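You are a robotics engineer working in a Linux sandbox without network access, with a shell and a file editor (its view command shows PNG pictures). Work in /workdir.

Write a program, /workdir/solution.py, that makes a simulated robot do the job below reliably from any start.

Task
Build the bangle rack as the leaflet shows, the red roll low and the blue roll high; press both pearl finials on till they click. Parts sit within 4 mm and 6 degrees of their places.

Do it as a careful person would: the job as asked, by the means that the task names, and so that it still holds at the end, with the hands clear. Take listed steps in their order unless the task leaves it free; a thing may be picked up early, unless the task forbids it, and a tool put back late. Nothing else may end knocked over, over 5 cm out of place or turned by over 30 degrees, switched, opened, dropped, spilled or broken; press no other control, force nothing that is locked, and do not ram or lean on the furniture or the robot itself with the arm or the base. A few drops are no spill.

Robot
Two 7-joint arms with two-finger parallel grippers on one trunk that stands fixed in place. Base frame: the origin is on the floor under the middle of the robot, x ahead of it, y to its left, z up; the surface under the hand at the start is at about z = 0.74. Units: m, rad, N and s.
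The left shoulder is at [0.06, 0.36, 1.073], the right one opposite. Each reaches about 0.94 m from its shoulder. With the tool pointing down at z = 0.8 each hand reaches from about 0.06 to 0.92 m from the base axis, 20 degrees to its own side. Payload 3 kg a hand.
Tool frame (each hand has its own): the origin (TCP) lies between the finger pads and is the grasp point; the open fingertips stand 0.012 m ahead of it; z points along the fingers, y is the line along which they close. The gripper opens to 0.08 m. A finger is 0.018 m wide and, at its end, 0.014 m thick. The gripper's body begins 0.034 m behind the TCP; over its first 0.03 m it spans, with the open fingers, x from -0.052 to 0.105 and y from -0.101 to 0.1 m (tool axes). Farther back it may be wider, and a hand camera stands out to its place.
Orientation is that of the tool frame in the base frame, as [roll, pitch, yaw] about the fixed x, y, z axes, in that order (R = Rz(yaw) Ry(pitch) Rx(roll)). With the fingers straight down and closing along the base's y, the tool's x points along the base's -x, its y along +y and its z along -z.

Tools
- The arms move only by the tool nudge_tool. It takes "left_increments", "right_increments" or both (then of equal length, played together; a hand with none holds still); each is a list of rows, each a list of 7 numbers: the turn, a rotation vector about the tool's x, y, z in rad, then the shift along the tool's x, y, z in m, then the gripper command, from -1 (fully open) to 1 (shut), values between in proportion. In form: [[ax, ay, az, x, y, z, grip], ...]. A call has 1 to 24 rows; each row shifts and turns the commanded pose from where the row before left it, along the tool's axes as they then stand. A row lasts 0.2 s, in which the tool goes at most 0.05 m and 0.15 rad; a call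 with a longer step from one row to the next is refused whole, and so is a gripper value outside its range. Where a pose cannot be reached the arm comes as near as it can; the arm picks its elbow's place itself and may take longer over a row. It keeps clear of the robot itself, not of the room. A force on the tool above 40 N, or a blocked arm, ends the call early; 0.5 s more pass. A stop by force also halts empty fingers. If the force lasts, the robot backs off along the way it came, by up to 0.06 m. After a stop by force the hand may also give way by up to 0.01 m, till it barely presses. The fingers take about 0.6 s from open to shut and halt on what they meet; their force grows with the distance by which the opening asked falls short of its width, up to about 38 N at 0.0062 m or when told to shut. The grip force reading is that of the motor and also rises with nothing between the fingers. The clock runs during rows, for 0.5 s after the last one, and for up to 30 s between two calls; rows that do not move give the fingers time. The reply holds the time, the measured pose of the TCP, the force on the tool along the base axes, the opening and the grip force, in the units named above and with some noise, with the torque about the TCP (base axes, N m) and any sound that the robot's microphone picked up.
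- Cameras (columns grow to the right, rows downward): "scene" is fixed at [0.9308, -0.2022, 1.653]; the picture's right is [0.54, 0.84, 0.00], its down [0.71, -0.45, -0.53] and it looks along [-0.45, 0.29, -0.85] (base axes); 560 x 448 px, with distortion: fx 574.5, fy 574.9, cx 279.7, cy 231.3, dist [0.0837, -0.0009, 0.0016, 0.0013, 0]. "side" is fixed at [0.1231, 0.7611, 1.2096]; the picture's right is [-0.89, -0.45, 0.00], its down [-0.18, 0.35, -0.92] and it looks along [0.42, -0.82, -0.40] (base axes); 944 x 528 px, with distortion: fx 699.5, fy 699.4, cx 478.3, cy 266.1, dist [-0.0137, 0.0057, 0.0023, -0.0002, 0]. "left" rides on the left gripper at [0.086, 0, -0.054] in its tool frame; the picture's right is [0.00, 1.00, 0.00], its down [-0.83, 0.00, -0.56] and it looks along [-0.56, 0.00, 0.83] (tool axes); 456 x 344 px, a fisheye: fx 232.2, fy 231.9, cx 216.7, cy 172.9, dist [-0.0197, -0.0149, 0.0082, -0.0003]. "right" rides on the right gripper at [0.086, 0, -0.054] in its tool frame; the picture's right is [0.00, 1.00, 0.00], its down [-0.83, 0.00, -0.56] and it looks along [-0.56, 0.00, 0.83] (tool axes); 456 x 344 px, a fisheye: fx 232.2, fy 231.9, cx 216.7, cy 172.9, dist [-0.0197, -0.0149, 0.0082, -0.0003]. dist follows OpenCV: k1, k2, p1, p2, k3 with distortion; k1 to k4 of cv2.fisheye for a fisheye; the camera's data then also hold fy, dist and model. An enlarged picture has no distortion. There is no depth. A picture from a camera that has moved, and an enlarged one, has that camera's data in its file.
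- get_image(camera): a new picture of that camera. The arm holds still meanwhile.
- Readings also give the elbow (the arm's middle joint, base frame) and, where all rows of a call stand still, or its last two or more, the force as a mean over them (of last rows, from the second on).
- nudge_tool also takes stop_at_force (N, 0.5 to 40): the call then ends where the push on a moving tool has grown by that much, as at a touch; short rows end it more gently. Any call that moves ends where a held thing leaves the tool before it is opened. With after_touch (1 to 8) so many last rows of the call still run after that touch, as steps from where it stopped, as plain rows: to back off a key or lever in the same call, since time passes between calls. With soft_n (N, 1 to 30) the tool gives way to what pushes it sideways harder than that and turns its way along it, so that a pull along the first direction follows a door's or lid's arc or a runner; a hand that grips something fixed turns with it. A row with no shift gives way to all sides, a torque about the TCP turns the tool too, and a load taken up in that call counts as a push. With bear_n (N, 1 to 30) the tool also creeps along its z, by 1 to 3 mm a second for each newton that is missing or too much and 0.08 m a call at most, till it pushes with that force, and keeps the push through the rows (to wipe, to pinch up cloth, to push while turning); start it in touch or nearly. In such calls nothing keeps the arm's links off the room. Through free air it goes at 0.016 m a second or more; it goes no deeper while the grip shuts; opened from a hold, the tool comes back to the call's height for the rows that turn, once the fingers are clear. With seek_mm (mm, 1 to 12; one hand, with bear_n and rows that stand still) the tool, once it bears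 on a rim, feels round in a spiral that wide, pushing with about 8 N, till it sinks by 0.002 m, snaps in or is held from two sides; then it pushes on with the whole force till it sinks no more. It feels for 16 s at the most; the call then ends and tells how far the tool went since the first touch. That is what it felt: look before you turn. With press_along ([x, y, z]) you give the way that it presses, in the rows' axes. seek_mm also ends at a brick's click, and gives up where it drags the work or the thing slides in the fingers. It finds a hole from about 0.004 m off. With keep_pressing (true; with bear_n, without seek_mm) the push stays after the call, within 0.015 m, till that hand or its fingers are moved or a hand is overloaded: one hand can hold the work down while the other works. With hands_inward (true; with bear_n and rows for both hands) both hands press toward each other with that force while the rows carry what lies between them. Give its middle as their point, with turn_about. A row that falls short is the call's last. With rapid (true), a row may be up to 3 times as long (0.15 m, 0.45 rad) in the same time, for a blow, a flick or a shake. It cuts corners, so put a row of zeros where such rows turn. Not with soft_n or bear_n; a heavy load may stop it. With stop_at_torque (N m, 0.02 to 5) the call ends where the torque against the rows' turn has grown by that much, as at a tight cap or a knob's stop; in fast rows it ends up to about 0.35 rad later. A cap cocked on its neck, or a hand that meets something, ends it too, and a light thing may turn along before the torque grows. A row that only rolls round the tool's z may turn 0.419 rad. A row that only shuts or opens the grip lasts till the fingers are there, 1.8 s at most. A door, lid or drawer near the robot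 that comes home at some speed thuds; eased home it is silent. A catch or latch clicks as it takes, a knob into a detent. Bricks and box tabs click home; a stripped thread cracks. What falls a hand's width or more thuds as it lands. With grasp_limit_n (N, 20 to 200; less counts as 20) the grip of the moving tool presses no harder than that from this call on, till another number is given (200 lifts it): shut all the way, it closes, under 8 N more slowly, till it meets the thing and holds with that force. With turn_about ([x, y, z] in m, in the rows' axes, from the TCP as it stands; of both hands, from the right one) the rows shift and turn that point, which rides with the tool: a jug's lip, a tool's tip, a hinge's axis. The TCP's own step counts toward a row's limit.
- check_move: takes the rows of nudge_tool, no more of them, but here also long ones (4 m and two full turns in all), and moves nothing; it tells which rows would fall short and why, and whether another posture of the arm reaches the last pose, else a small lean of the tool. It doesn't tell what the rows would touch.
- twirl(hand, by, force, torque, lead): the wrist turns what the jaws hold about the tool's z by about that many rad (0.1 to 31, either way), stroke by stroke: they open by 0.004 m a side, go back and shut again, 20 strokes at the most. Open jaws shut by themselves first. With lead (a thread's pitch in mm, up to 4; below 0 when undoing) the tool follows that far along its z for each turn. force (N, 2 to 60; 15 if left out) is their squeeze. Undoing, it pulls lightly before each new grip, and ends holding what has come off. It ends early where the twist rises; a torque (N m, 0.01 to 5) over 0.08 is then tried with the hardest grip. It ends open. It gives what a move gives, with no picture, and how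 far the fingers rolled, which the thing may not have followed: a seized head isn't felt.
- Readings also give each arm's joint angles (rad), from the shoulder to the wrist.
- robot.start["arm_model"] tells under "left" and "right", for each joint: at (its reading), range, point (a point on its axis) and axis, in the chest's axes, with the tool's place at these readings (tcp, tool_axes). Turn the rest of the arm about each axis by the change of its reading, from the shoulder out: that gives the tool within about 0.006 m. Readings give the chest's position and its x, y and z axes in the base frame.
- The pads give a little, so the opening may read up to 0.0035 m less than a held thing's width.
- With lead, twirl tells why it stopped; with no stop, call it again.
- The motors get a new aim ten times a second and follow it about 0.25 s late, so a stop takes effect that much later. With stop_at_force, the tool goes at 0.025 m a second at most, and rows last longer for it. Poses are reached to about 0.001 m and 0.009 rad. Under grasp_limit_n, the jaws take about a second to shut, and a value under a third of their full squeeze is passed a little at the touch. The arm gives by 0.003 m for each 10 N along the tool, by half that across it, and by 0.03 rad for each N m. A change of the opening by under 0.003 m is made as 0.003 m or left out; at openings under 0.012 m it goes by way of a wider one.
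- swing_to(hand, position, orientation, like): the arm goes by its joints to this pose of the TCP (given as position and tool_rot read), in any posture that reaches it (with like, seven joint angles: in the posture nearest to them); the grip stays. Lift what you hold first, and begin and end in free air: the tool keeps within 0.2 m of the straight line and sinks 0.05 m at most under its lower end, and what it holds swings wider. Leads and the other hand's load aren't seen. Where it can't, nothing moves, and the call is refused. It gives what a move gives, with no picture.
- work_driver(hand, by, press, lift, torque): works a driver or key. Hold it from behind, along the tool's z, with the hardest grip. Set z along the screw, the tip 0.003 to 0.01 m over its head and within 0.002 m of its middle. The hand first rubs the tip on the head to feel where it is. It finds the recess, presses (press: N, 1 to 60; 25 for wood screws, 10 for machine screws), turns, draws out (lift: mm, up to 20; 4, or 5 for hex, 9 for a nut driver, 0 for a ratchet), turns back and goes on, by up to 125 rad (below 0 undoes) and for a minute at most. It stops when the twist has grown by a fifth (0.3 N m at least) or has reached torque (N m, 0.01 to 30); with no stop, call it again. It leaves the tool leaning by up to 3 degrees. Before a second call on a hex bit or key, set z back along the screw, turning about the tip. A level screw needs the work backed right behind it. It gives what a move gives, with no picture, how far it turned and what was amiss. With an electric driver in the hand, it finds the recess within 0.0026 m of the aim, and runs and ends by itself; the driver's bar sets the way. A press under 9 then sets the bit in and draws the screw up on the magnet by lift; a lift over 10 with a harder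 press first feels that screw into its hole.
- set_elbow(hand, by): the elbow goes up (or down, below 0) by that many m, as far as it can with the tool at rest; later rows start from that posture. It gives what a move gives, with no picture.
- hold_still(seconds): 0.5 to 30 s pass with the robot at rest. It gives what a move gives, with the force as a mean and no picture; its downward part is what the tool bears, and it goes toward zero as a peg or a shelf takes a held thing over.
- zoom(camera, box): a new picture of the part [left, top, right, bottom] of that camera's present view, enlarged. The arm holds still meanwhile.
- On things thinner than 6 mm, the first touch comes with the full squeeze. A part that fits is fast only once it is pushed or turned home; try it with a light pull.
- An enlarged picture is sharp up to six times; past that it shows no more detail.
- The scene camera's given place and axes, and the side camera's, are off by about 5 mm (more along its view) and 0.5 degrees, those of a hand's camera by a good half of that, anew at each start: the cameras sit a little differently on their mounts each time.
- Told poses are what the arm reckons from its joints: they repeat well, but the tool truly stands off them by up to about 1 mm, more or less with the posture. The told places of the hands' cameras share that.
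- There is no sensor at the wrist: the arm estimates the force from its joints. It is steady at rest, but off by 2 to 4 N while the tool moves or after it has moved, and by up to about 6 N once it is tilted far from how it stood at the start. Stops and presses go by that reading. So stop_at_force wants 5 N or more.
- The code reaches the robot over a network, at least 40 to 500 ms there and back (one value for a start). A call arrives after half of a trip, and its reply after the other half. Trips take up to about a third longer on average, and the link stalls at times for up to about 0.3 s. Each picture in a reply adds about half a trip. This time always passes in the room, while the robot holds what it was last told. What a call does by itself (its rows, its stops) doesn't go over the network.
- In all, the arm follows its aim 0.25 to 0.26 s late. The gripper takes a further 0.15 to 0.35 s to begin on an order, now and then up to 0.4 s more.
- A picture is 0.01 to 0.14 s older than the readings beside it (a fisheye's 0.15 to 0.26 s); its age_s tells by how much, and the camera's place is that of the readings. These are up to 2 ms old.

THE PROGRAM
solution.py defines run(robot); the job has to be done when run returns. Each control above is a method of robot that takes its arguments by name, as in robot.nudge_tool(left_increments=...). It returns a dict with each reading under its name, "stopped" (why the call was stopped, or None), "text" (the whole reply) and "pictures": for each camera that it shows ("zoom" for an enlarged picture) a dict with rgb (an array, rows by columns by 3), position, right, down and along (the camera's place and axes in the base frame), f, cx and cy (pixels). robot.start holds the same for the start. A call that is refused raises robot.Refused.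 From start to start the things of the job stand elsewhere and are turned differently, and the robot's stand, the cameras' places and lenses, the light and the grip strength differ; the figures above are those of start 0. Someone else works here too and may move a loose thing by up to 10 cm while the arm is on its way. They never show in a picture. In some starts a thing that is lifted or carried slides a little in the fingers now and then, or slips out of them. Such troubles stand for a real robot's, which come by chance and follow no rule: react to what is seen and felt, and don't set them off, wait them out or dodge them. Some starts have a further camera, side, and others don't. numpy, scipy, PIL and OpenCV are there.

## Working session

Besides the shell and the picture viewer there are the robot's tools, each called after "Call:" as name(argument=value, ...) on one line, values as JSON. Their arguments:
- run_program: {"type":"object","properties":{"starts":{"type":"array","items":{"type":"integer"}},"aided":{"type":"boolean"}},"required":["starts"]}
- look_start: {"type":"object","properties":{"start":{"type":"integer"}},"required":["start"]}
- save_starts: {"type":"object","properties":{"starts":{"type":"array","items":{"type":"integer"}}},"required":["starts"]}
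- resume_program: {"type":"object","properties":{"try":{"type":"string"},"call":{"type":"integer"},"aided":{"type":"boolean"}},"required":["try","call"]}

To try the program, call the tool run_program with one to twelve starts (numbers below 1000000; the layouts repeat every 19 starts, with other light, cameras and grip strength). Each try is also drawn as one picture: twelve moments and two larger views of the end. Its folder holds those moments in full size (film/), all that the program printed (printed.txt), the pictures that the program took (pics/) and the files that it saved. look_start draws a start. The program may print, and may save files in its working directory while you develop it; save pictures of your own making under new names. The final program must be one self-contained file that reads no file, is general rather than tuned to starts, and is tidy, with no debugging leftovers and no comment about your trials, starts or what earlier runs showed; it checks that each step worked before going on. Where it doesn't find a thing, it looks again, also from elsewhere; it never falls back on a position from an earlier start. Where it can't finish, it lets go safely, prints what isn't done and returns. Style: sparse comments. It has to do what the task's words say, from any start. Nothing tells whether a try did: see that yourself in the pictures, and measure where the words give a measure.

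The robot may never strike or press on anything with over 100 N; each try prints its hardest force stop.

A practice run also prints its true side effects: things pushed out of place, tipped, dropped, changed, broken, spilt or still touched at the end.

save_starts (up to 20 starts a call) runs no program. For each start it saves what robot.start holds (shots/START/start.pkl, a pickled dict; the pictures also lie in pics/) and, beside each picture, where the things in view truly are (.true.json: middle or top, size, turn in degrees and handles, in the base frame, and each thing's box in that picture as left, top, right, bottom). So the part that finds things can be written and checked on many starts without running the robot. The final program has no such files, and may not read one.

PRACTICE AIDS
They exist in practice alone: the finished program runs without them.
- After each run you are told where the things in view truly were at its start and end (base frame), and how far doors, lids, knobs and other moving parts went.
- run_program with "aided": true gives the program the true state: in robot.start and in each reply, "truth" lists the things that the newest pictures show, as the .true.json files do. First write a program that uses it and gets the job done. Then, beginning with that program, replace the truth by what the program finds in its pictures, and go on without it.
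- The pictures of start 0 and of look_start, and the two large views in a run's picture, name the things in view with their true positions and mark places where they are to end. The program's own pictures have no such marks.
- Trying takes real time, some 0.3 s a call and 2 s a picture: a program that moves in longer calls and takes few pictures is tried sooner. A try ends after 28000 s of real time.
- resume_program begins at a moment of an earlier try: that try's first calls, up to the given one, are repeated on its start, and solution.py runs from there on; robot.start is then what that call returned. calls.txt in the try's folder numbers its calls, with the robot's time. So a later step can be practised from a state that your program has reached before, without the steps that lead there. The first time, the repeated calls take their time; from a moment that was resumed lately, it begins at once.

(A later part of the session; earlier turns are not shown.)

View /workdir/dev/sc0.png

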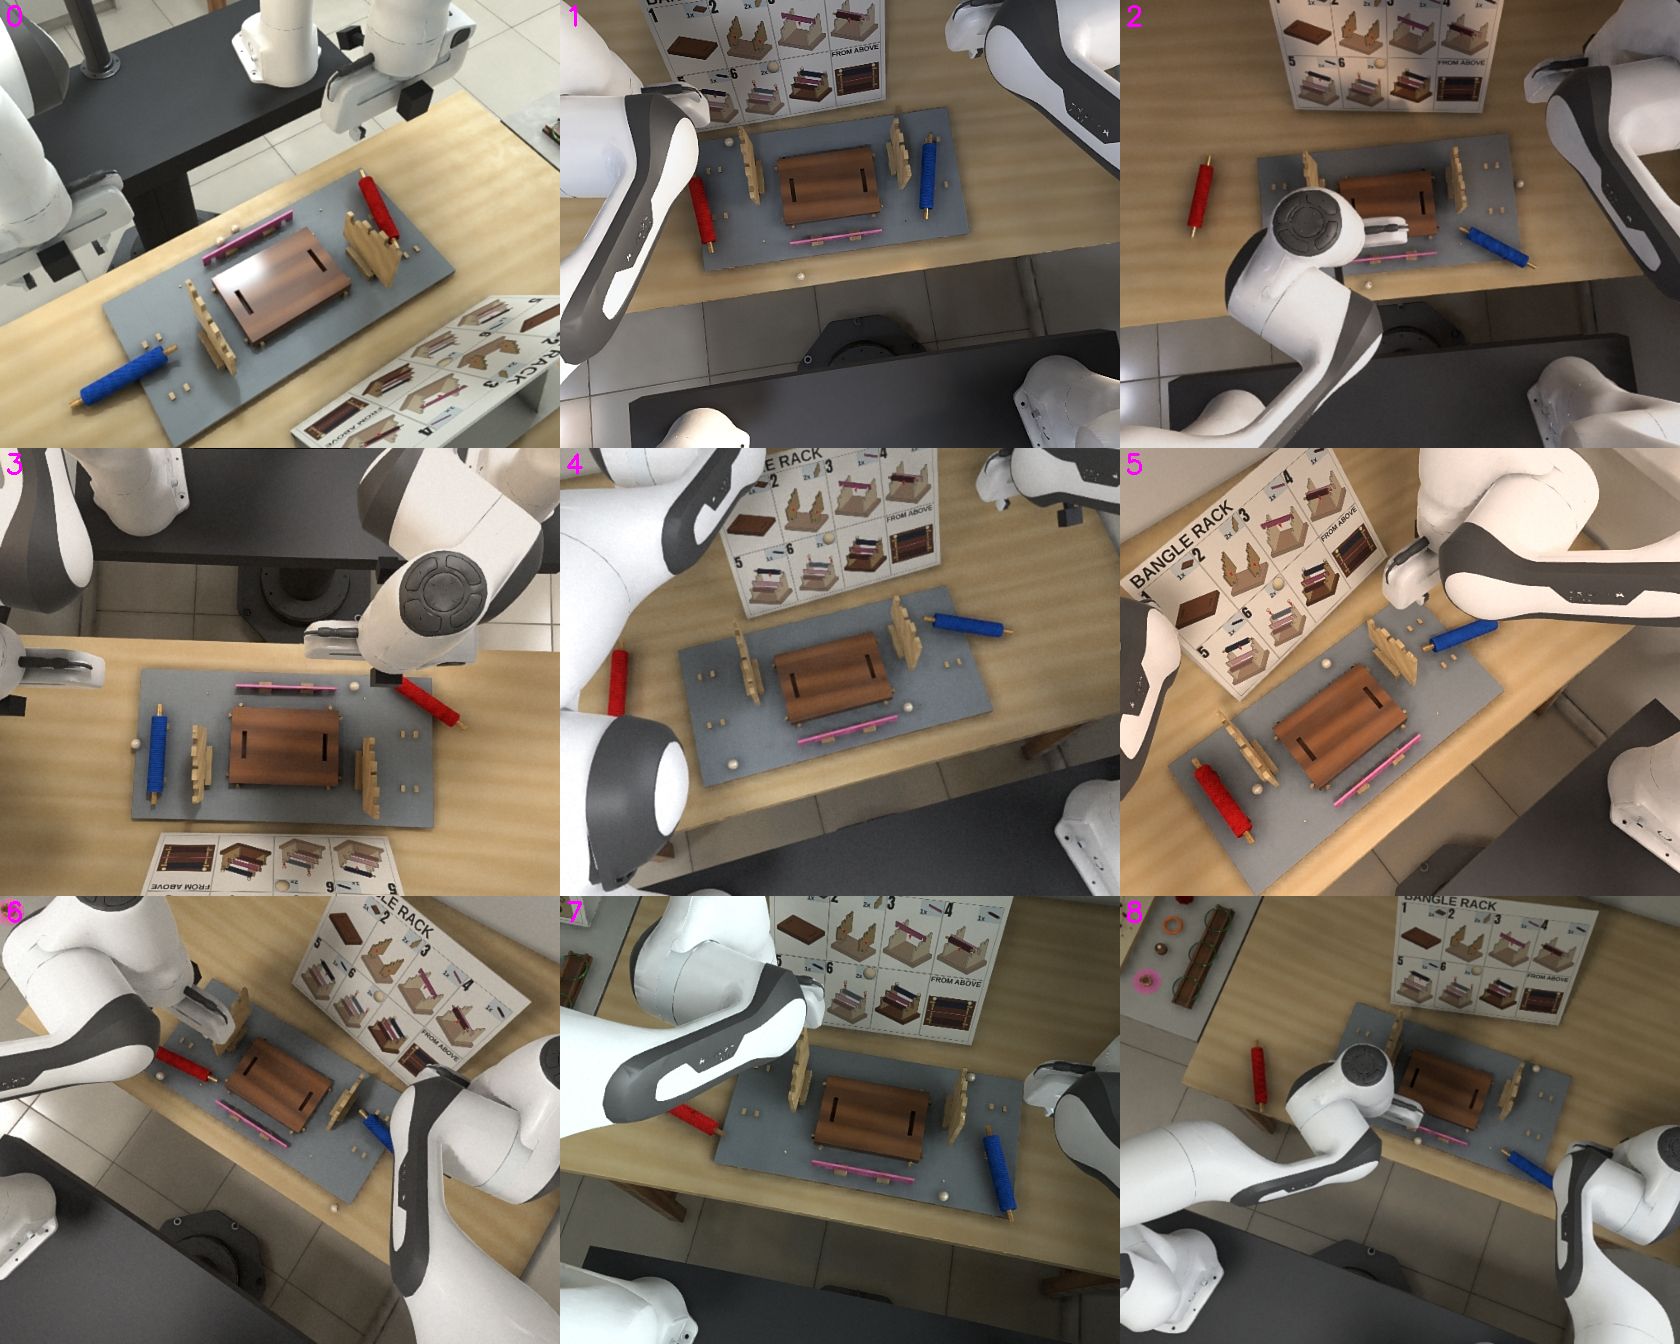

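View /workdir/dev/sc1.png

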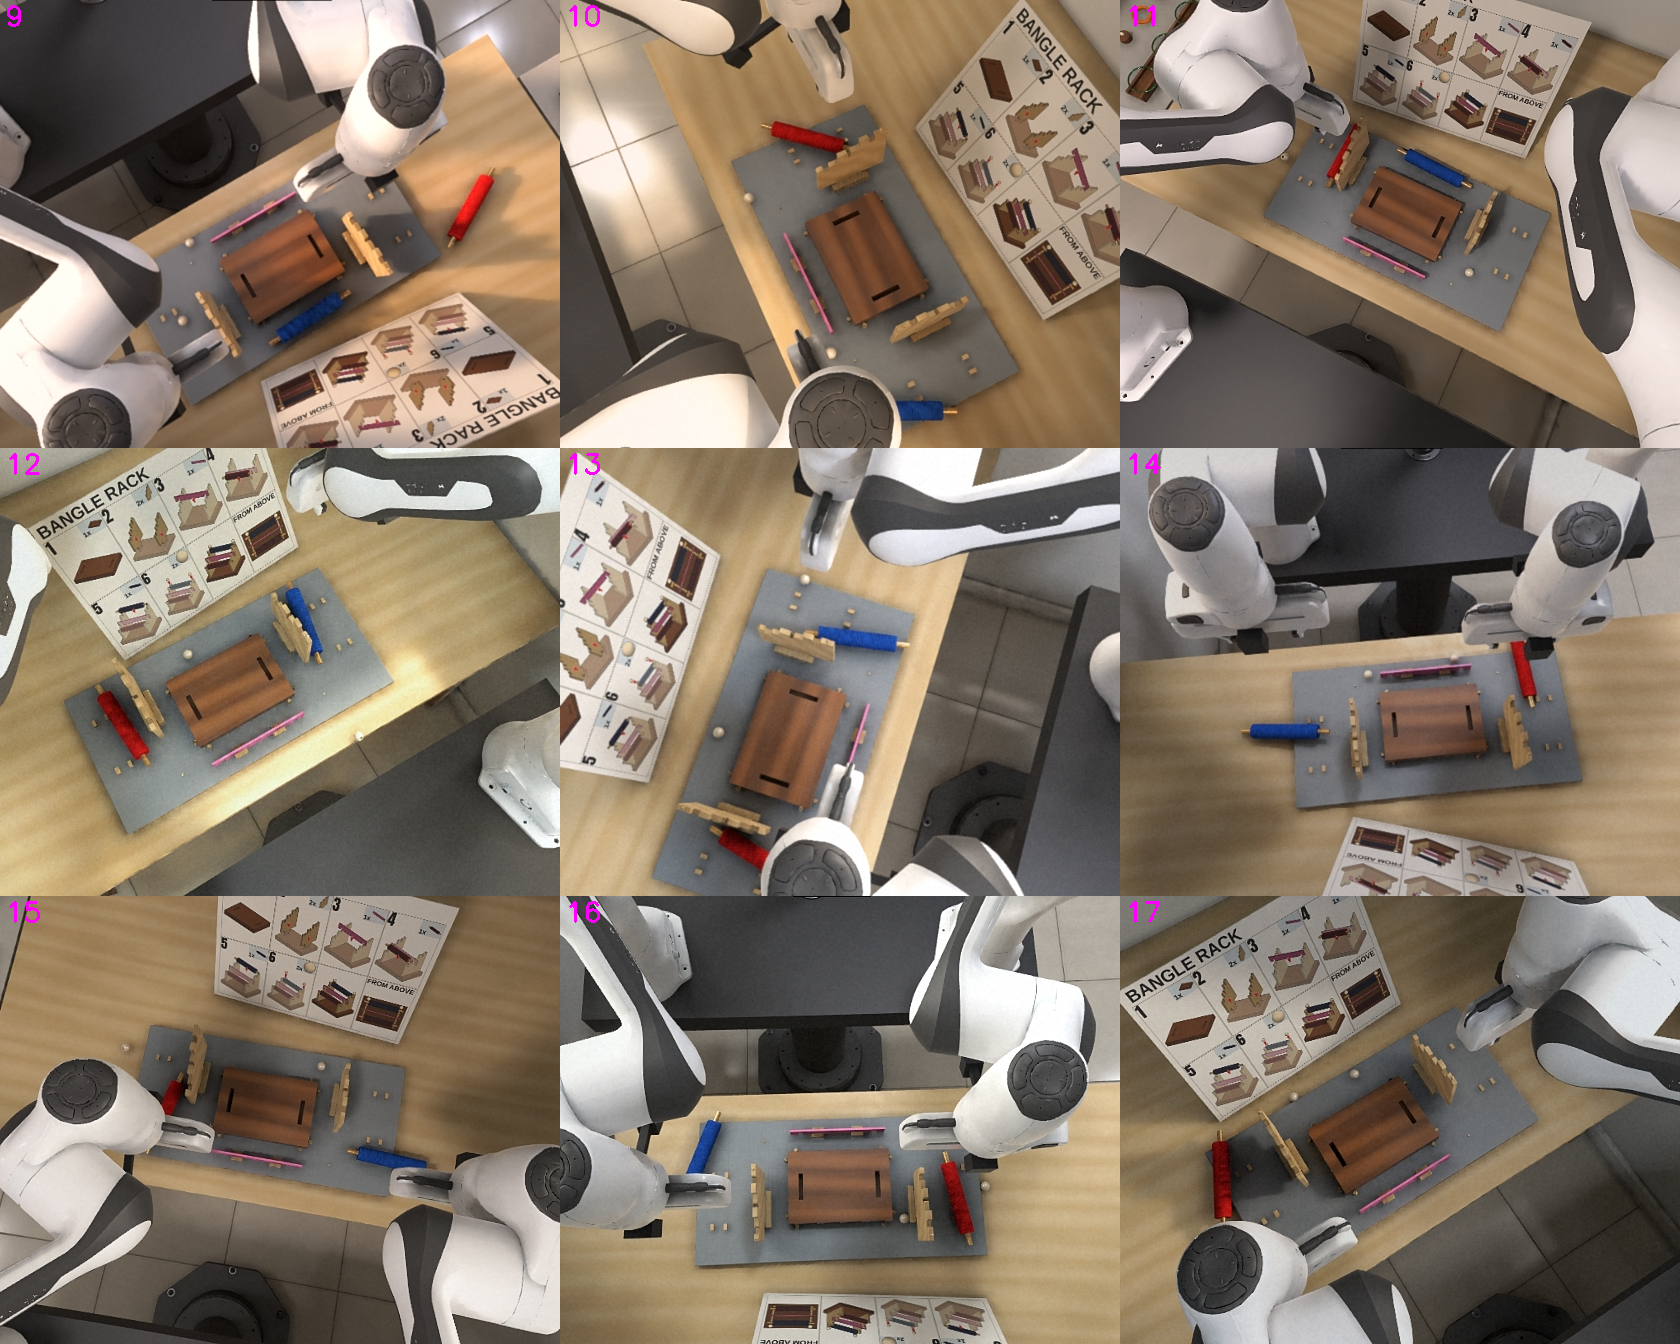

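View /workdir/dev/sd0.png

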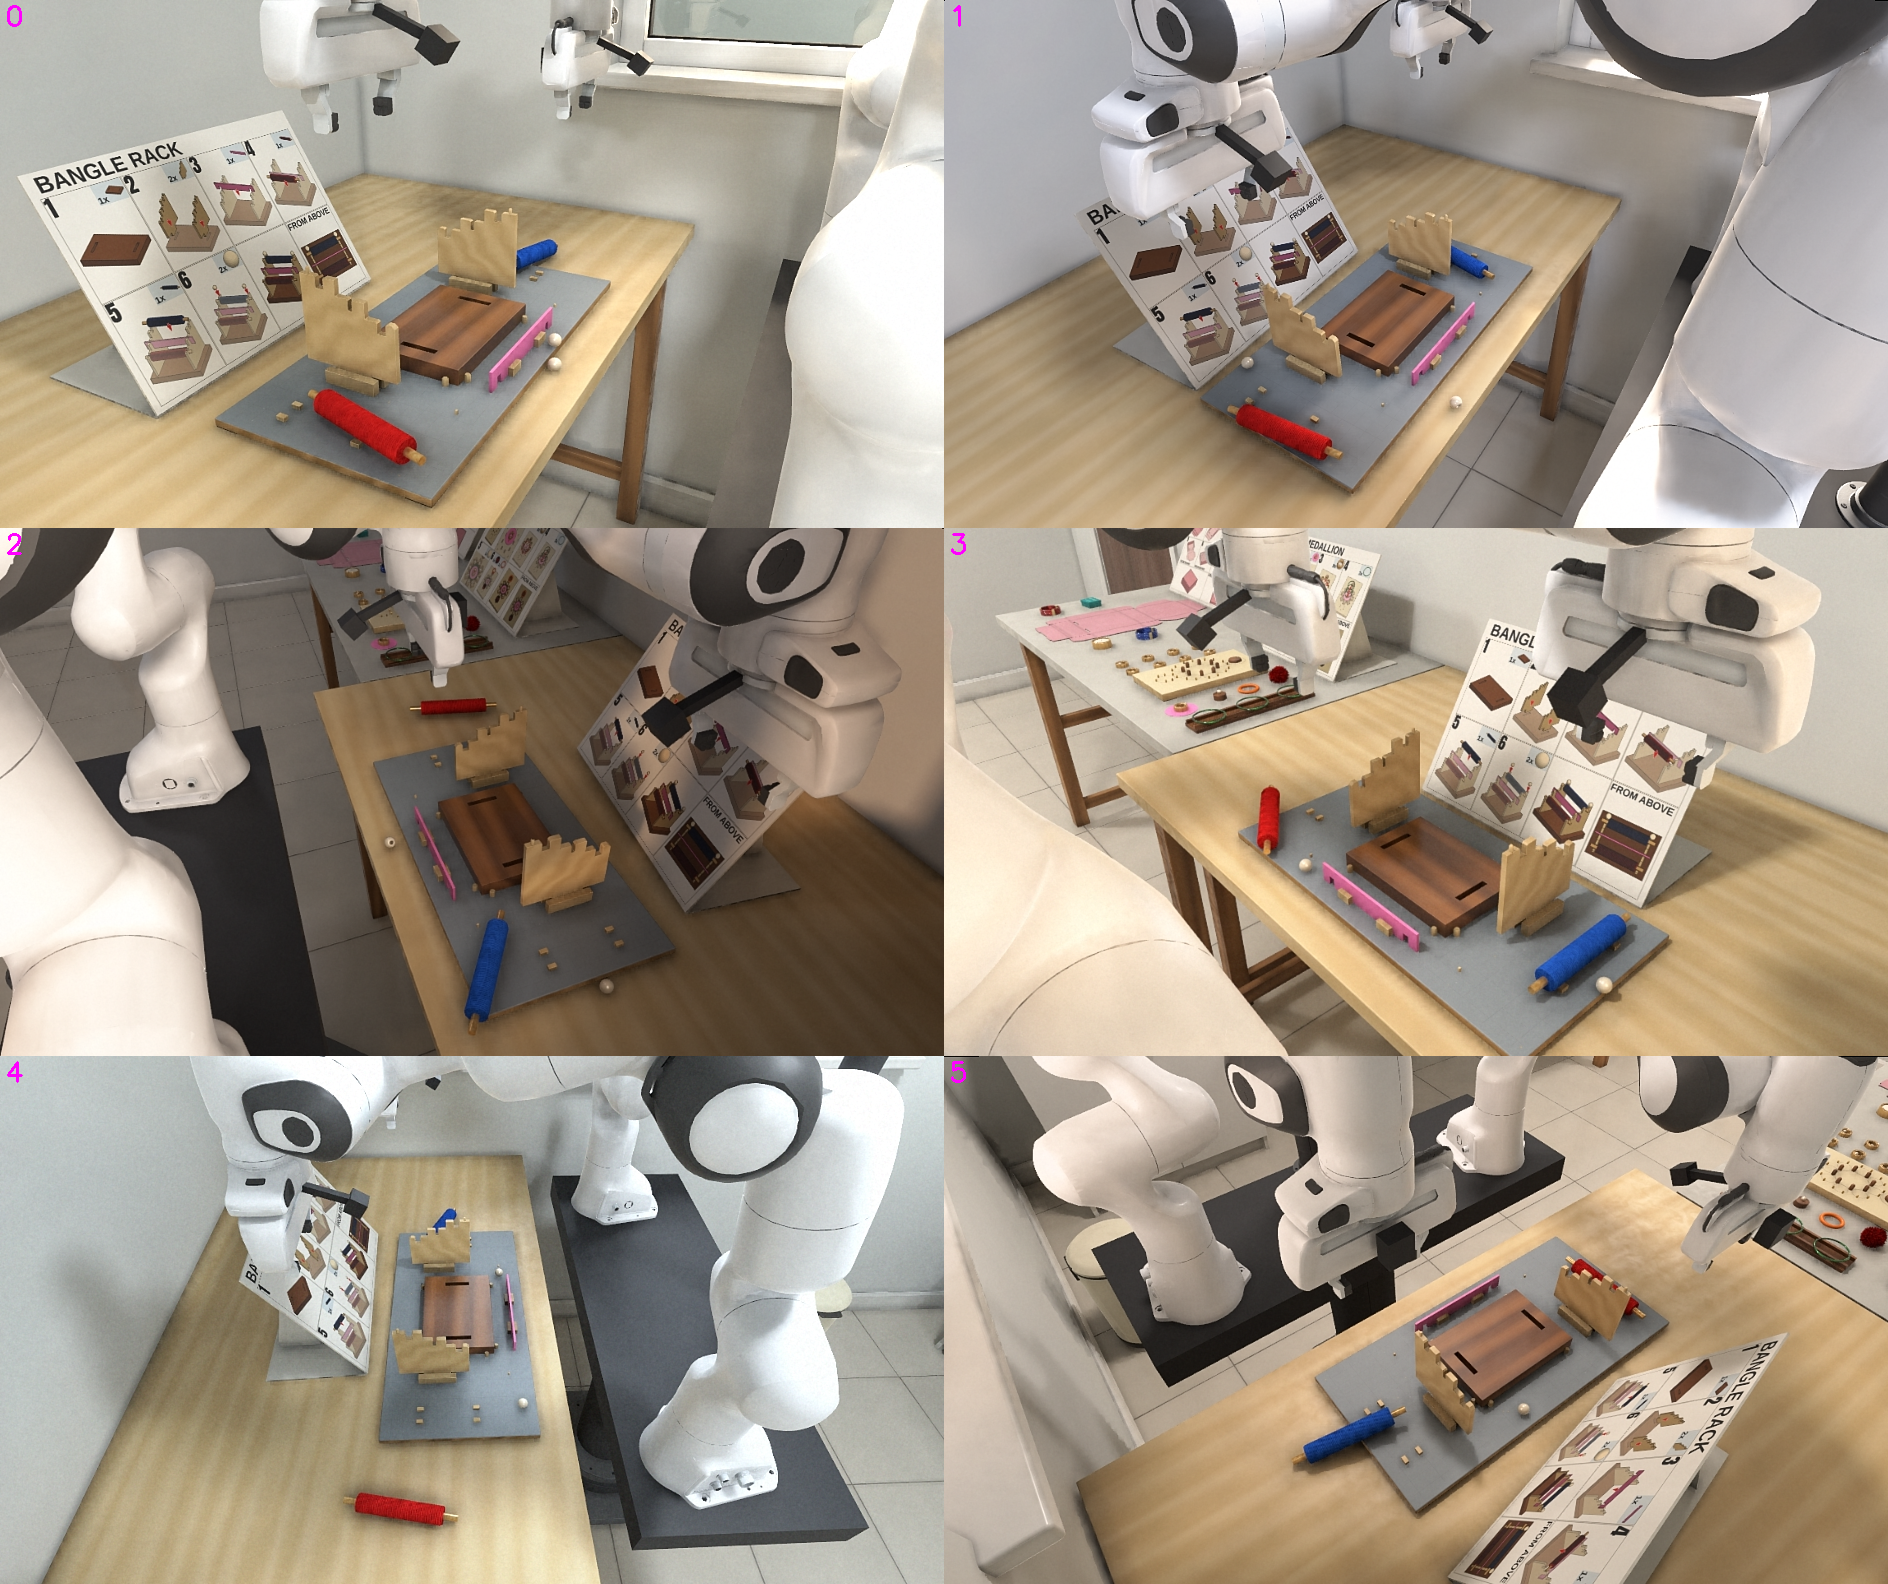

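```bash
cd /workdir; cat > solution.py <<'E'
def run(robot):
    for box in ([20,110,260,290],[140,110,380,290],[90,240,330,420],[230,190,390,310],[420,195,560,300],[280,260,460,400],[470,295,600,400],[290,375,450,480],[200,240,320,350]):
        r=robot.zoom(camera='side',box=box)
        p=r['pictures']['zoom']
        print({k:(v if k!='rgb' else v.shape) for k,v in p.items()})
    print(r['text'])
    print(r.keys())
    print(r.get('truth'))
E
```

```text
(no output)
```

Call:
run_program(starts=[0], aided=true)

```text
start 0: the program ran to its end; ended at 3 s after 9 calls; force stops 0; side effects: none; picture: runs/002_start0/film.png
truly, at the start (base frame, m): rack end middle [0.583, 0.19, 0.822], turned -90.0 degrees; rack end middle [0.573, -0.11, 0.822], turned 90.0 degrees; tie rail middle [0.428, 0.04, 0.766], turned -90.0 degrees; bangle roll middle [0.508, 0.275, 0.771], turned -15.0 degrees; bangle roll middle [0.541, -0.255, 0.765], turned -95.0 degrees; pearl finial middle [0.387, 0.033, 0.748], turned 174.0 degrees; pearl finial middle [0.403, -0.006, 0.76], turned -99.0 degrees; rack plinth middle [0.538, 0.04, 0.763], turned -90.0 degrees; grey work board middle [0.538, 0.04, 0.755], turned -90.0 degrees; bangle rack leaflet middle [0.843, 0.131, 0.873], turned -89.0 degrees
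truly, at the end (base frame, m): rack end middle [0.583, 0.19, 0.822], turned -90.0 degrees; rack end middle [0.573, -0.11, 0.822], turned 90.0 degrees; tie rail middle [0.428, 0.04, 0.766], turned -90.0 degrees; bangle roll middle [0.508, 0.275, 0.771], turned -15.0 degrees; bangle roll middle [0.541, -0.255, 0.765], turned -95.0 degrees; pearl finial middle [0.387, 0.033, 0.748], turned 174.0 degrees; pearl finial middle [0.403, -0.006, 0.76], turned -99.0 degrees; rack plinth middle [0.538, 0.04, 0.763], turned -90.0 degrees; grey work board middle [0.538, 0.04, 0.755], turned -90.0 degrees; bangle rack leaflet middle [0.843, 0.131, 0.873], turned -89.0 degrees
rray([-0.1796,  0.352 , -0.9186]), 'along': array([ 0.4174, -0.8183, -0.3952]), 'f': 2612.6, 'cx': 876.6, 'cy': 23.3, 'age_s': 0.093, 'rgb': (523, 944, 3)}
{'position': array([0.1231, 0.7611, 1.2096]), 'right': array([-0.8908, -0.4544,  0.    ]), 'down': array([-0.1796,  0.352 , -0.9186]), 'along': array([ 0.4174, -0.8183, -0.3952]), 'f': 3484.7, 'cx': 189.3, 'cy': -144.0, 'age_s': 0.112, 'rgb': (523, 944, 3)}
{'position': array([0.1231, 0.7611, 1.2096]), 'right': array([-0.8908, -0.4544,  0.    ]), 'down': array([-0.1796,  0.352 , -0.9186]), 'along': array([ 0.4174, -0.8183, -0.3952]), 'f': 3484.7, 'cx': 1011.7, 'cy': -542.4, 'age_s': 0.114, 'rgb': (523, 944, 3)}
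{'position': array([0.1231, 0.7611, 1.2096]), 'right': array([-0.8908, -0.4544,  0.    ]), 'down': array([-0.1796,  0.352 , -0.9186]), 'along': array([ 0.4174, -0.8183, -0.3952]), 'f': 3318.4, 'cx': 1508.8, 'cy': 125.2, 'age_s': 0.099, 'rgb': (523, 944, 3)}
4.74 times; it has an f, cx and cy of its own
dict_keys(['stopped', 'text', '4.74 times; it has an f, cx and cy of its own', 'truth', 'pictures'])
[{'name': 'rack end', 'centre': [0.583, 0.19, 0.822], 'size': [0.008, 0.13, 0.141], 'yaw': -90.0, 'tilt': 0, 'foot_top_z': [0.752, 0.893]}, {'name': 'rack end', 'centre': [0.573, -0.11, 0.822], 'size': [0.008, 0.13, 0.141], 'yaw': 90.0, 'tilt': 0, 'foot_top_z': [0.752, 0.893]}, {'name': 'tie rail', 'centre': [0.428, 0.04, 0.766], 'size': [0.19, 0.004, 0.028], 'yaw': -90.0, 'tilt': 0, 'foot_top_z': [0.752, 0.78]}, {'name': 'bangle roll', 'centre': [0.508, 0.275, 0.771], 'size': [0.182, 0.03, 0.03], 'yaw': -15.0, 'tilt': 6, 'foot_top_z': [0.752, 0.79]}, {'name': 'bangle roll', 'centre': [0.541, -0.255, 0.765], 'size': [0.182, 0.03, 0.03], 'yaw': -95.0, 'tilt': 9, 'foot_top_z': [0.736, 0.793]}, {'name': 'pearl finial', 'centre': [0.387, 0.033, 0.748], 'size': [0.018, 0.018, 0.016], 'yaw': 174.0, 'tilt': 0, 'foot_top_z': [0.74, 0.756]}, {'name': 'pearl finial', 'centre': [0.403, -0.006, 0.76], 'size': [0.018, 0.018, 0.016], 'yaw': -99.0, 'tilt': 0, 'foot_top_z': [0.752, 0.768]}, {'name': 'rack plinth', 'centre': [0.538, 0.04, 0.763], 'size': [0.2, 0.14, 0.022], 'yaw': -90.0, 'tilt': 0, 'foot_top_z': [0.752, 0.774]}, {'name': 'grey work board', 'centre': [0.538, 0.04, 0.755], 'size': [0.56, 0.28, 0.03], 'yaw': -90.0, 'tilt': 0, 'foot_top_z': [0.74, 0.77]}, {'name': 'bangle rack leaflet', 'centre': [0.843, 0.131, 0.873], 'size': [0.42, 0.193, 0.265], 'yaw': -89.0, 'tilt': 0, 'foot_top_z':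 [0.74, 1.005]}]
```

```bash
cd /workdir; ls -R runs/002_start0; cat runs/002_start0/calls.txt; cd runs/002_start0/pics; python3 -c "
import cv2,glob,numpy as np
f=sorted(glob.glob('*zoom*.png')); print(f)
im=[cv2.resize(cv2.imread(x),(944,524)) if 0 else cv2.imread(x) for x in f]
print([i.shape for i in im])
"
```

```text
runs/002_start0:
calls.txt
film
film.png
pics
printed.txt
solution.py

runs/002_start0/film:
00_0s.png
01_0s.png
02_0s.png
03_0s.png
04_0s.png
05_0s.png
06_3s.png
07_3s.png
08_3s.png
09_3s.png
10_3s.png
11_3s.png

runs/002_start0/pics:
000_left.json
000_left.png
000_right.json
000_right.png
000_scene.json
000_scene.png
000_side.json
000_side.png
001_zoom.json
001_zoom.png
002_zoom.json
002_zoom.png
003_zoom.json
003_zoom.png
004_zoom.json
004_zoom.png
005_zoom.json
005_zoom.png
006_zoom.json
006_zoom.png
007_zoom.json
007_zoom.png
008_zoom.json
008_zoom.png
009_zoom.json
009_zoom.png
1 0.1 s zoom
2 0.4 s zoom
3 0.7 s zoom
4 0.9 s zoom
5 1.2 s zoom
6 1.5 s zoom
7 1.8 s zoom
8 2.1 s zoom
9 2.4 s zoom
['001_zoom.png', '002_zoom.png', '003_zoom.png', '004_zoom.png', '005_zoom.png', '006_zoom.png', '007_zoom.png', '008_zoom.png', '009_zoom.png']
[(523, 944, 3), (523, 944, 3), (523, 944, 3), (523, 944, 3), (523, 944, 3), (523, 944, 3), (523, 944, 3), (523, 944, 3), (523, 944, 3)]
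```

View /workdir/runs/002_start0/pics/002_zoom.png

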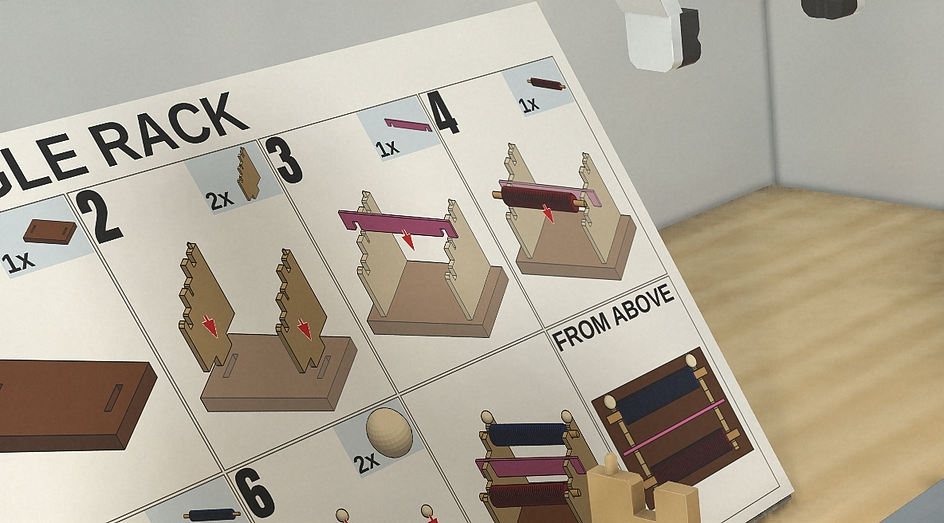

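View /workdir/runs/002_start0/pics/009_zoom.png

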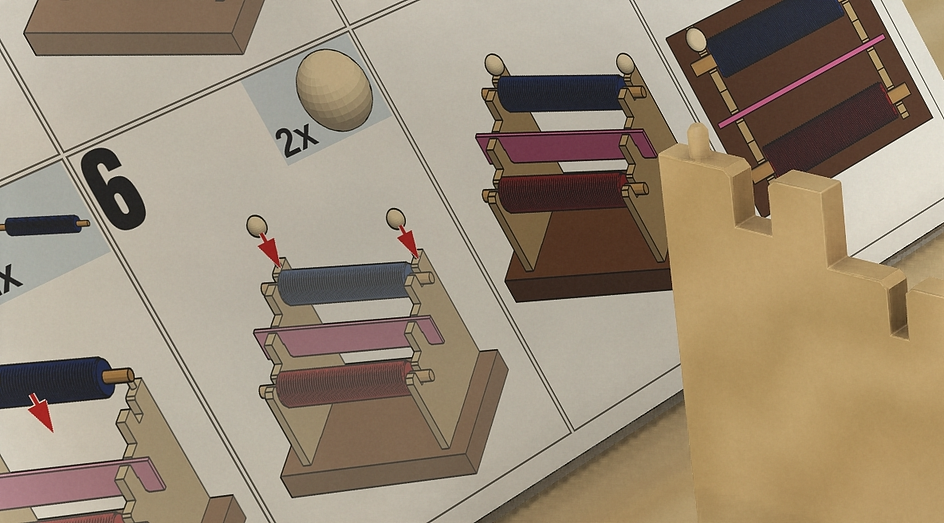

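View /workdir/runs/002_start0/pics/006_zoom.png

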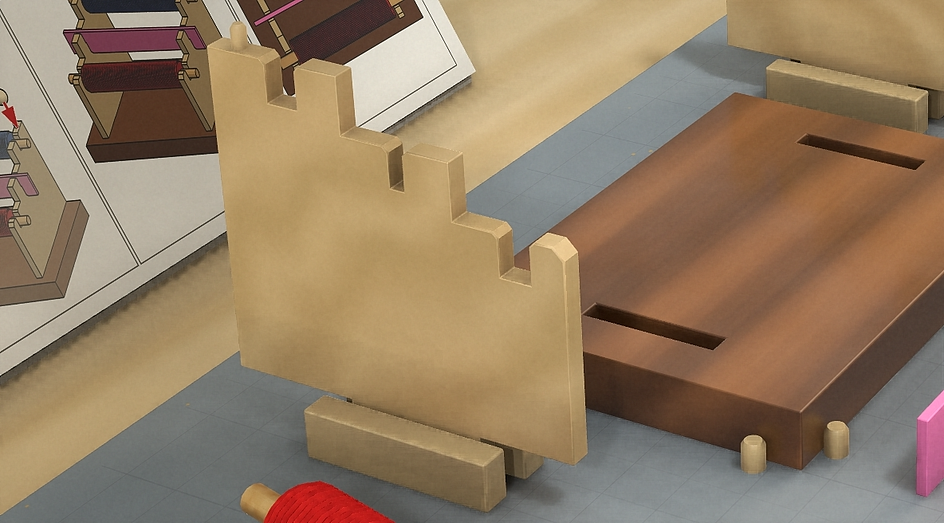

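View /workdir/runs/002_start0/pics/007_zoom.png

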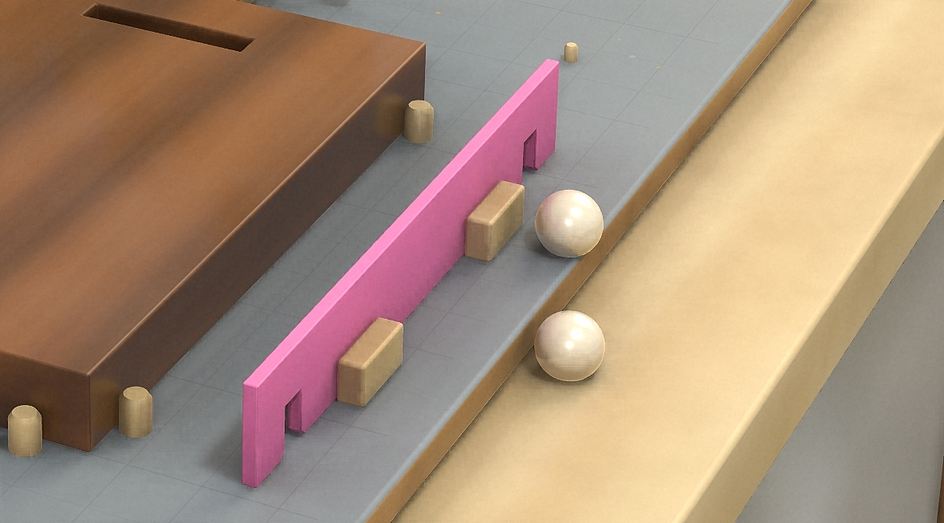

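View /workdir/runs/002_start0/pics/008_zoom.png

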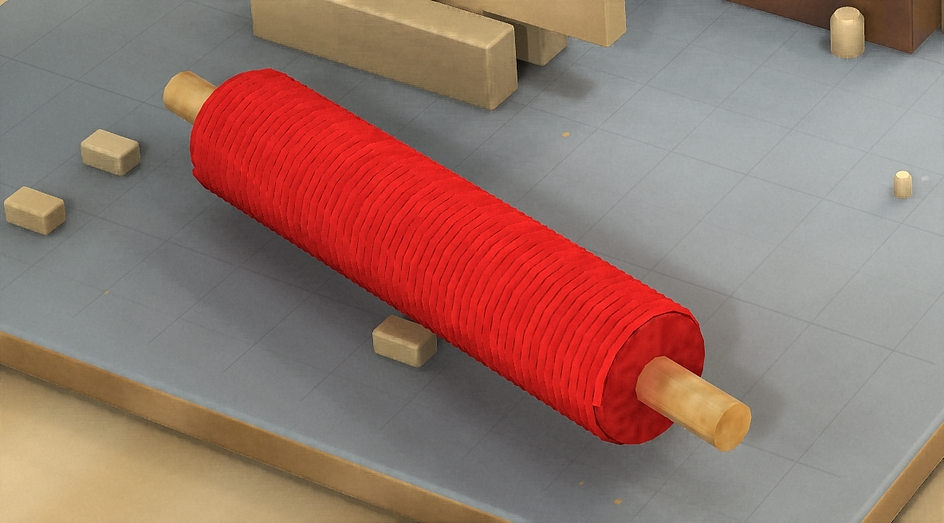

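Call:
look_start(start=2)

```text
t: 0.0
left_position: [0.4062, 0.0595, 1.0502]
left_tool_rot: [-3.141, 0.0, -3.142]
left_contact_force: [0.0, 0.0, 0.0]
left_wrist_torque: [0.0, 0.0, 0.0]
left_width: 0.0802
left_gripper_force: 0.0
left_joint angles: [0.55, -0.244, 0.159, 2.395, 0.045, 0.988, 0.679]
left_elbow: [0.0549, 0.348, 1.3989]
right_position: [0.5839, -0.3263, 1.0969]
right_tool_rot: [-3.142, 0.0, -3.14]
right_contact_force: [0.0, 0.0, 0.0]
right_wrist_torque: [0.0, 0.0, 0.0]
right_width: 0.0802
right_gripper_force: 0.0
right_joint angles: [0.03, -0.087, 0.033, 2.103, 0.003, 1.124, 0.061]
right_elbow: [0.115, -0.3557, 1.3951]
chest position: [-0.0001, -0.0001, 1.0729]
chest axes: [[1.0, 0.0004, 0.0], [-0.0004, 1.0, 0.0], [0.0, 0.0, 1.0]]
pictures: runs/003_start2/pics/000_scene.png, runs/003_start2/pics/000_right.png, runs/003_start2/pics/000_left.png, runs/003_start2/pics/000_side.png
```

View /workdir/runs/003_start2/pics/000_side.png

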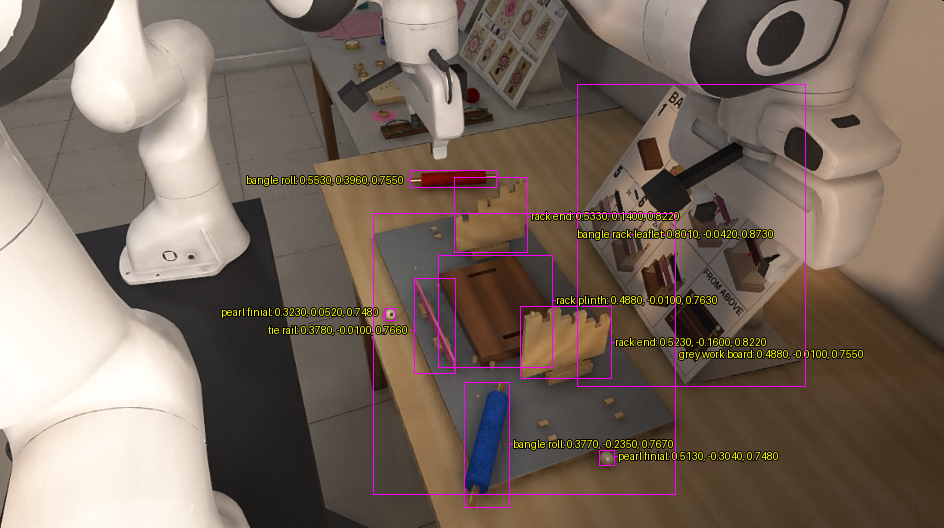

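View /workdir/runs/002_start0/film.png

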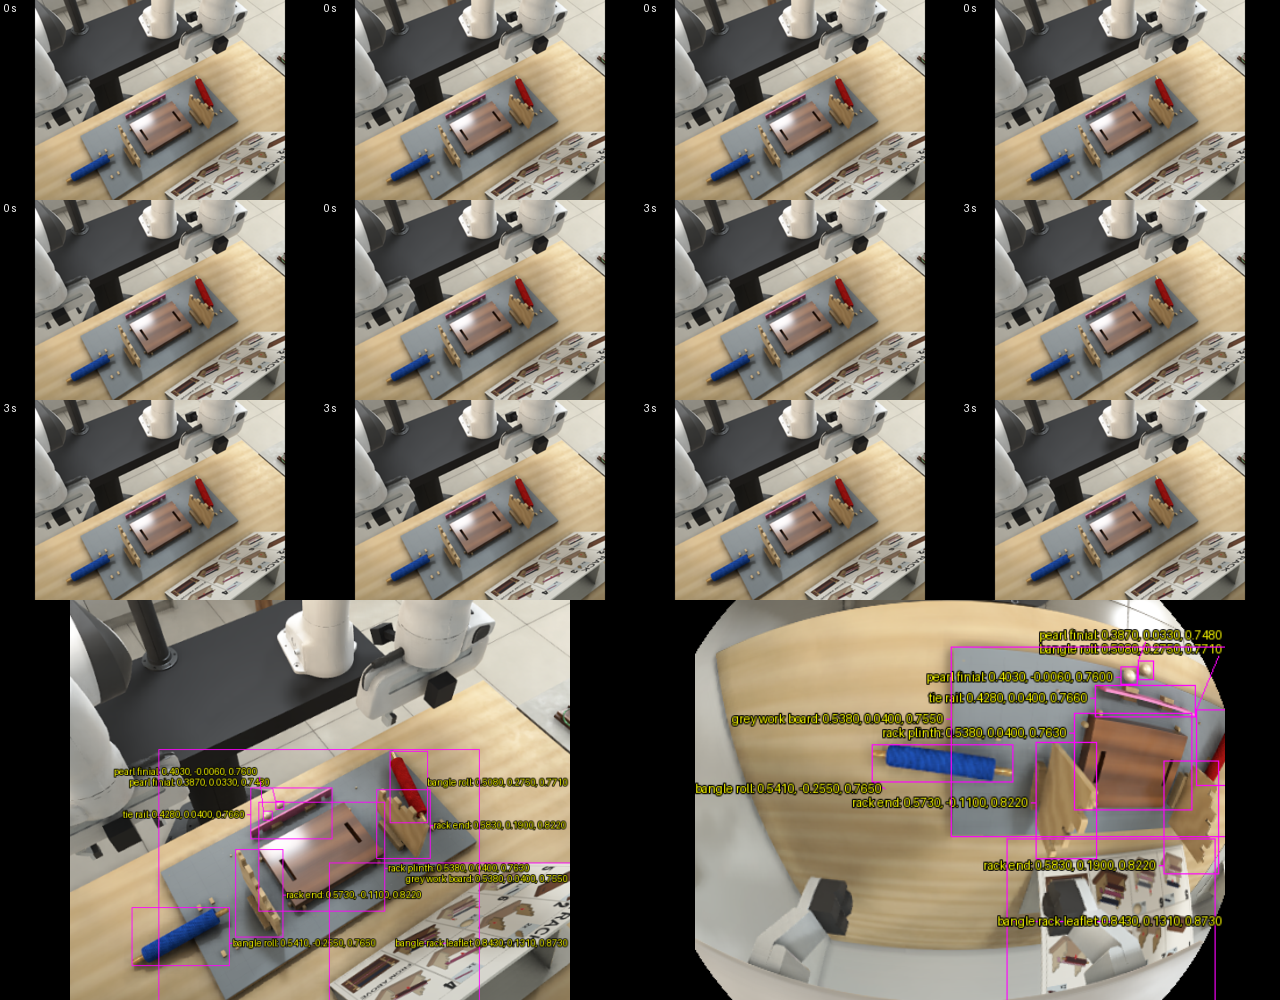

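```bash
cd /workdir; cat > dev/base.py <<'E'
import numpy as np, cv2, pickle, time
from scipy.spatial.transform import Rotation as Rot
DOWN=np.diag([-1.,1.,-1.])
def Rz(a): return Rot.from_euler('z',a).as_matrix()
def Ry(a): return Rot.from_euler('y',a).as_matrix()
def Rx(a): return Rot.from_euler('x',a).as_matrix()
class B:
    def __init__(s,robot):
        s.r=robot; s.last=robot.start; s.g={'left':-1,'right':-1}; s.log=[]
    def pose(s,h):
        return np.array(s.last[h+'_position']),Rot.from_euler('xyz',s.last[h+'_tool_rot']).as_matrix()
    def call(s,**k):
        r=s.r.nudge_tool(**k); s.last=r
        if r['stopped']: print('STOP',r['stopped'])
        return r
    def move(s,h,p=None,R=None,step=0.04,**k):
        p0,R0=s.pose(h)
        p=p0 if p is None else np.array(p); R=R0 if R is None else R
        w=Rot.from_matrix(R0.T@R).as_rotvec()
        n=int(max(1,np.ceil(np.linalg.norm(p-p0)/step),np.ceil(np.linalg.norm(w)/0.14)))
        rows=[]
        for i in range(n):
            Ri=R0@Rot.from_rotvec(w*i/n).as_matrix()
            rows.append([*(w/n),*(Ri.T@(p-p0)/n),s.g[h]])
        rows=[[float(v) for v in r] for r in rows]
        for i in range(0,n,24):
            r=s.call(**{h+'_increments':rows[i:i+24]},**k)
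        p1,R1=s.pose(h)
        print('move',h,np.round(p,4),'err',np.round((p1-p)*1e3,1),np.round(Rot.from_matrix(R1@R.T).as_rotvec()*1e3,1),'F',r[h+'_contact_force'],'w',r[h+'_width'],r[h+'_gripper_force'],'t',r['t'],list(r['pictures']) if 'pictures' in r else None)
        return r
    def grip(s,h,w,**k):
        s.g[h]=float(1-2*w/0.08)
        r=s.call(**{h+'_increments':[[0,0,0,0,0,0,s.g[h]]]},**k)
        print('grip',h,w,r[h+'_width'],r[h+'_gripper_force'],r['t'])
        return r
    def zoom(s,cam,box,tag=''):
        r=s.r.zoom(camera=cam,box=[int(v) for v in box]) if box is not None else s.r.get_image(camera=cam)
        p=dict(r['pictures']['zoom' if box is not None else cam]); p['cam']=cam; p['tag']=tag
        p['state']={k:v for k,v in s.last.items() if k not in('pictures',)}
        p['truth']=r.get('truth'); p['box']=box
        s.log.append(p); return p
    def save(s): pickle.dump(s.log,open('log.pkl','wb'))
E
cat > dev/e1.py <<'E'
def run(robot):
    b=B(robot)
    b.move('right',[0.45,-0.45,1.05],DOWN)
    r=b.move('left',[0.52,0.04,0.95],DOWN)
    print(r['text'])
    r=robot.get_image(camera='left'); print(r['text'], r.keys())
    b.zoom('left',None)
    b.zoom('left',[108,60,328,226])
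    b.move('left',[0.52,0.04,0.95],DOWN)
    b.move('left',[0.52,0.04,0.95],DOWN)
    b.move('left',[0.52,0.04,0.95],Rz(np.pi/2)@DOWN)
    b.move('left',[0.52,0.04,0.95],Rz(np.pi/2)@DOWN)
    b.zoom('left',None)
    b.zoom('side',[330,0,730,240])
    b.move('left',[0.58,0.1,0.95],Rz(np.pi/2)@DOWN)
    b.zoom('left',None)
    b.zoom('left',[60,0,380,240])
    b.grip('left',0.02)
    b.zoom('left',None)
    b.zoom('left',[160,200,280,290])
    print(robot.check_move(left_increments=[[0,0,0,0,0,0.1,-1],[0,0,3,0,0,0,-1],[0,0,0,1,0,0,-1]])) 
    b.save()
E
cat dev/base.py dev/e1.py > solution.py
```

```text
(no output)
```

Call:
run_program(starts=[0], aided=true)

```text
start 0: the program ran to its end; ended at 16 s after 18 calls; force stops 0; side effects: none; picture: runs/004_start0/film.png
truly, at the start (base frame, m): rack end middle [0.583, 0.19, 0.822], turned -90.0 degrees; rack end middle [0.573, -0.11, 0.822], turned 90.0 degrees; tie rail middle [0.428, 0.04, 0.766], turned -90.0 degrees; bangle roll middle [0.508, 0.275, 0.771], turned -15.0 degrees; bangle roll middle [0.541, -0.255, 0.765], turned -95.0 degrees; pearl finial middle [0.387, 0.033, 0.748], turned 174.0 degrees; pearl finial middle [0.403, -0.006, 0.76], turned -99.0 degrees; rack plinth middle [0.538, 0.04, 0.763], turned -90.0 degrees; grey work board middle [0.538, 0.04, 0.755], turned -90.0 degrees; bangle rack leaflet middle [0.843, 0.131, 0.873], turned -89.0 degrees
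truly, at the end (base frame, m): rack end middle [0.583, 0.19, 0.822], turned -90.0 degrees; rack end middle [0.573, -0.11, 0.822], turned 90.0 degrees; tie rail middle [0.428, 0.04, 0.766], turned -90.0 degrees; bangle roll middle [0.508, 0.275, 0.771], turned -15.0 degrees; bangle roll middle [0.541, -0.255, 0.765], turned -95.0 degrees; pearl finial middle [0.387, 0.033, 0.748], turned 174.0 degrees; pearl finial middle [0.403, -0.006, 0.76], turned -99.0 degrees; rack plinth middle [0.538, 0.04, 0.763], turned -90.0 degrees; grey work board middle [0.538, 0.04, 0.755], turned -90.0 degrees; bangle rack leaflet middle [0.843, 0.131, 0.873], turned -89.0 degrees
t', 'taken', 'truth', 'pictures'])
move left [0.52 0.04 0.95] err [0.2 0.2 0.5] [-1.6  0.  -0.6] F [1.8, 0.7, -1.5] w 0.08 0.0 t 6.2 []
move left [0.52 0.04 0.95] err [0.2 0.2 0.4] [-1.6  0.  -0.6] F [1.7, 0.6, -1.5] w 0.08 0.0 t 7.1 []
move left [0.52 0.04 0.95] err [0.4 0.4 0.7] [ 2.   1.6 -0.2] F [2.2, 0.2, -1.4] w 0.08 0.0 t 10.4 []
move left [0.52 0.04 0.95] err [ 0.1  0.  -0.9] [-0.  -5.6 -3.2] F [0.2, 0.1, -2.8] w 0.08 0.1 t 11.3 []
move left [0.58 0.1  0.95] err [-0.4  0.1  0. ] [4.  3.6 3.8] F [-0.4, 0.6, -0.9] w 0.08 0.2 t 13.3 []
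grip left 0.02 0.0203 0.1 15.6
{'stopped': None, 'text': 'left hand would fall short: row 3 (row 3: the arm is stretched; short by 0.016 m and 0.0 rad; no clear posture reaches the last pose from here; it does with the tool turned by [0.524, 0.07, 0.0] rad about the base axes)', 'left hand would fall short': 'row 3 (row 3: the arm is stretched; short by 0.016 m and 0.0 rad; no clear posture reaches the last pose from here; it does with the tool turned by [0.524, 0.07, 0.0] rad about the base axes)', 'truth': [{'name': 'rack end', 'centre': [0.583, 0.19, 0.822], 'size': [0.008, 0.13, 0.141], 'yaw': -90.0, 'tilt': 0, 'foot_top_z': [0.752, 0.893]}, {'name': 'rack end', 'centre': [0.573, -0.11, 0.822], 'size': [0.008, 0.13, 0.141], 'yaw': 90.0, 'tilt': 0, 'foot_top_z': [0.752, 0.893]}, {'name': 'tie rail', 'centre': [0.428, 0.04, 0.766], 'size': [0.19, 0.004, 0.028], 'yaw': -90.0, 'tilt': 0, 'foot_top_z': [0.752, 0.78]}, {'name': 'bangle roll', 'centre': [0.508, 0.275, 0.771], 'size': [0.182, 0.03, 0.03], 'yaw': -15.0, 'tilt': 6, 'foot_top_z': [0.752, 0.79]}, {'name': 'bangle roll', 'centre': [0.541, -0.255, 0.765], 'size': [0.182, 0.03, 0.03], 'yaw': -95.0, 'tilt': 9, 'foot_top_z': [0.736, 0.793]}, {'name': 'pearl finial', 'centre': [0.387, 0.033, 0.748], 'size': [0.018, 0.018, 0.016], 'yaw': 174.0, 'tilt': 0, 'foot_top_z': [0.74, 0.756]}, {'name': 'pearl finial', 'centre': [0.403, -0.006, 0.76], 'size': [0.018, 0.018, 0.016], 'yaw': -99.0, 'tilt': 0, 'foot_top_z': [0.752, 0.768]}, {'name': 'rack plinth', 'centre': [0.538, 0.04, 0.763], 'size': [0.2, 0.14, 0.022], 'yaw': -90.0, 'tilt': 0, 'foot_top_z': [0.752, 0.774]}, {'name': 'grey work board', 'centre': [0.538, 0.04, 0.755], 'size': [0.56, 0.28, 0.03], 'yaw': -90.0, 'tilt': 0, 'foot_top_z': [0.74, 0.77]}, {'name': 'bangle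 rack leaflet', 'centre': [0.843, 0.131, 0.873], 'size': [0.42, 0.193, 0.265], 'yaw': -89.0, 'tilt': 0, 'foot_top_z': [0.74, 1.005]}], 'pictures': {}}
```

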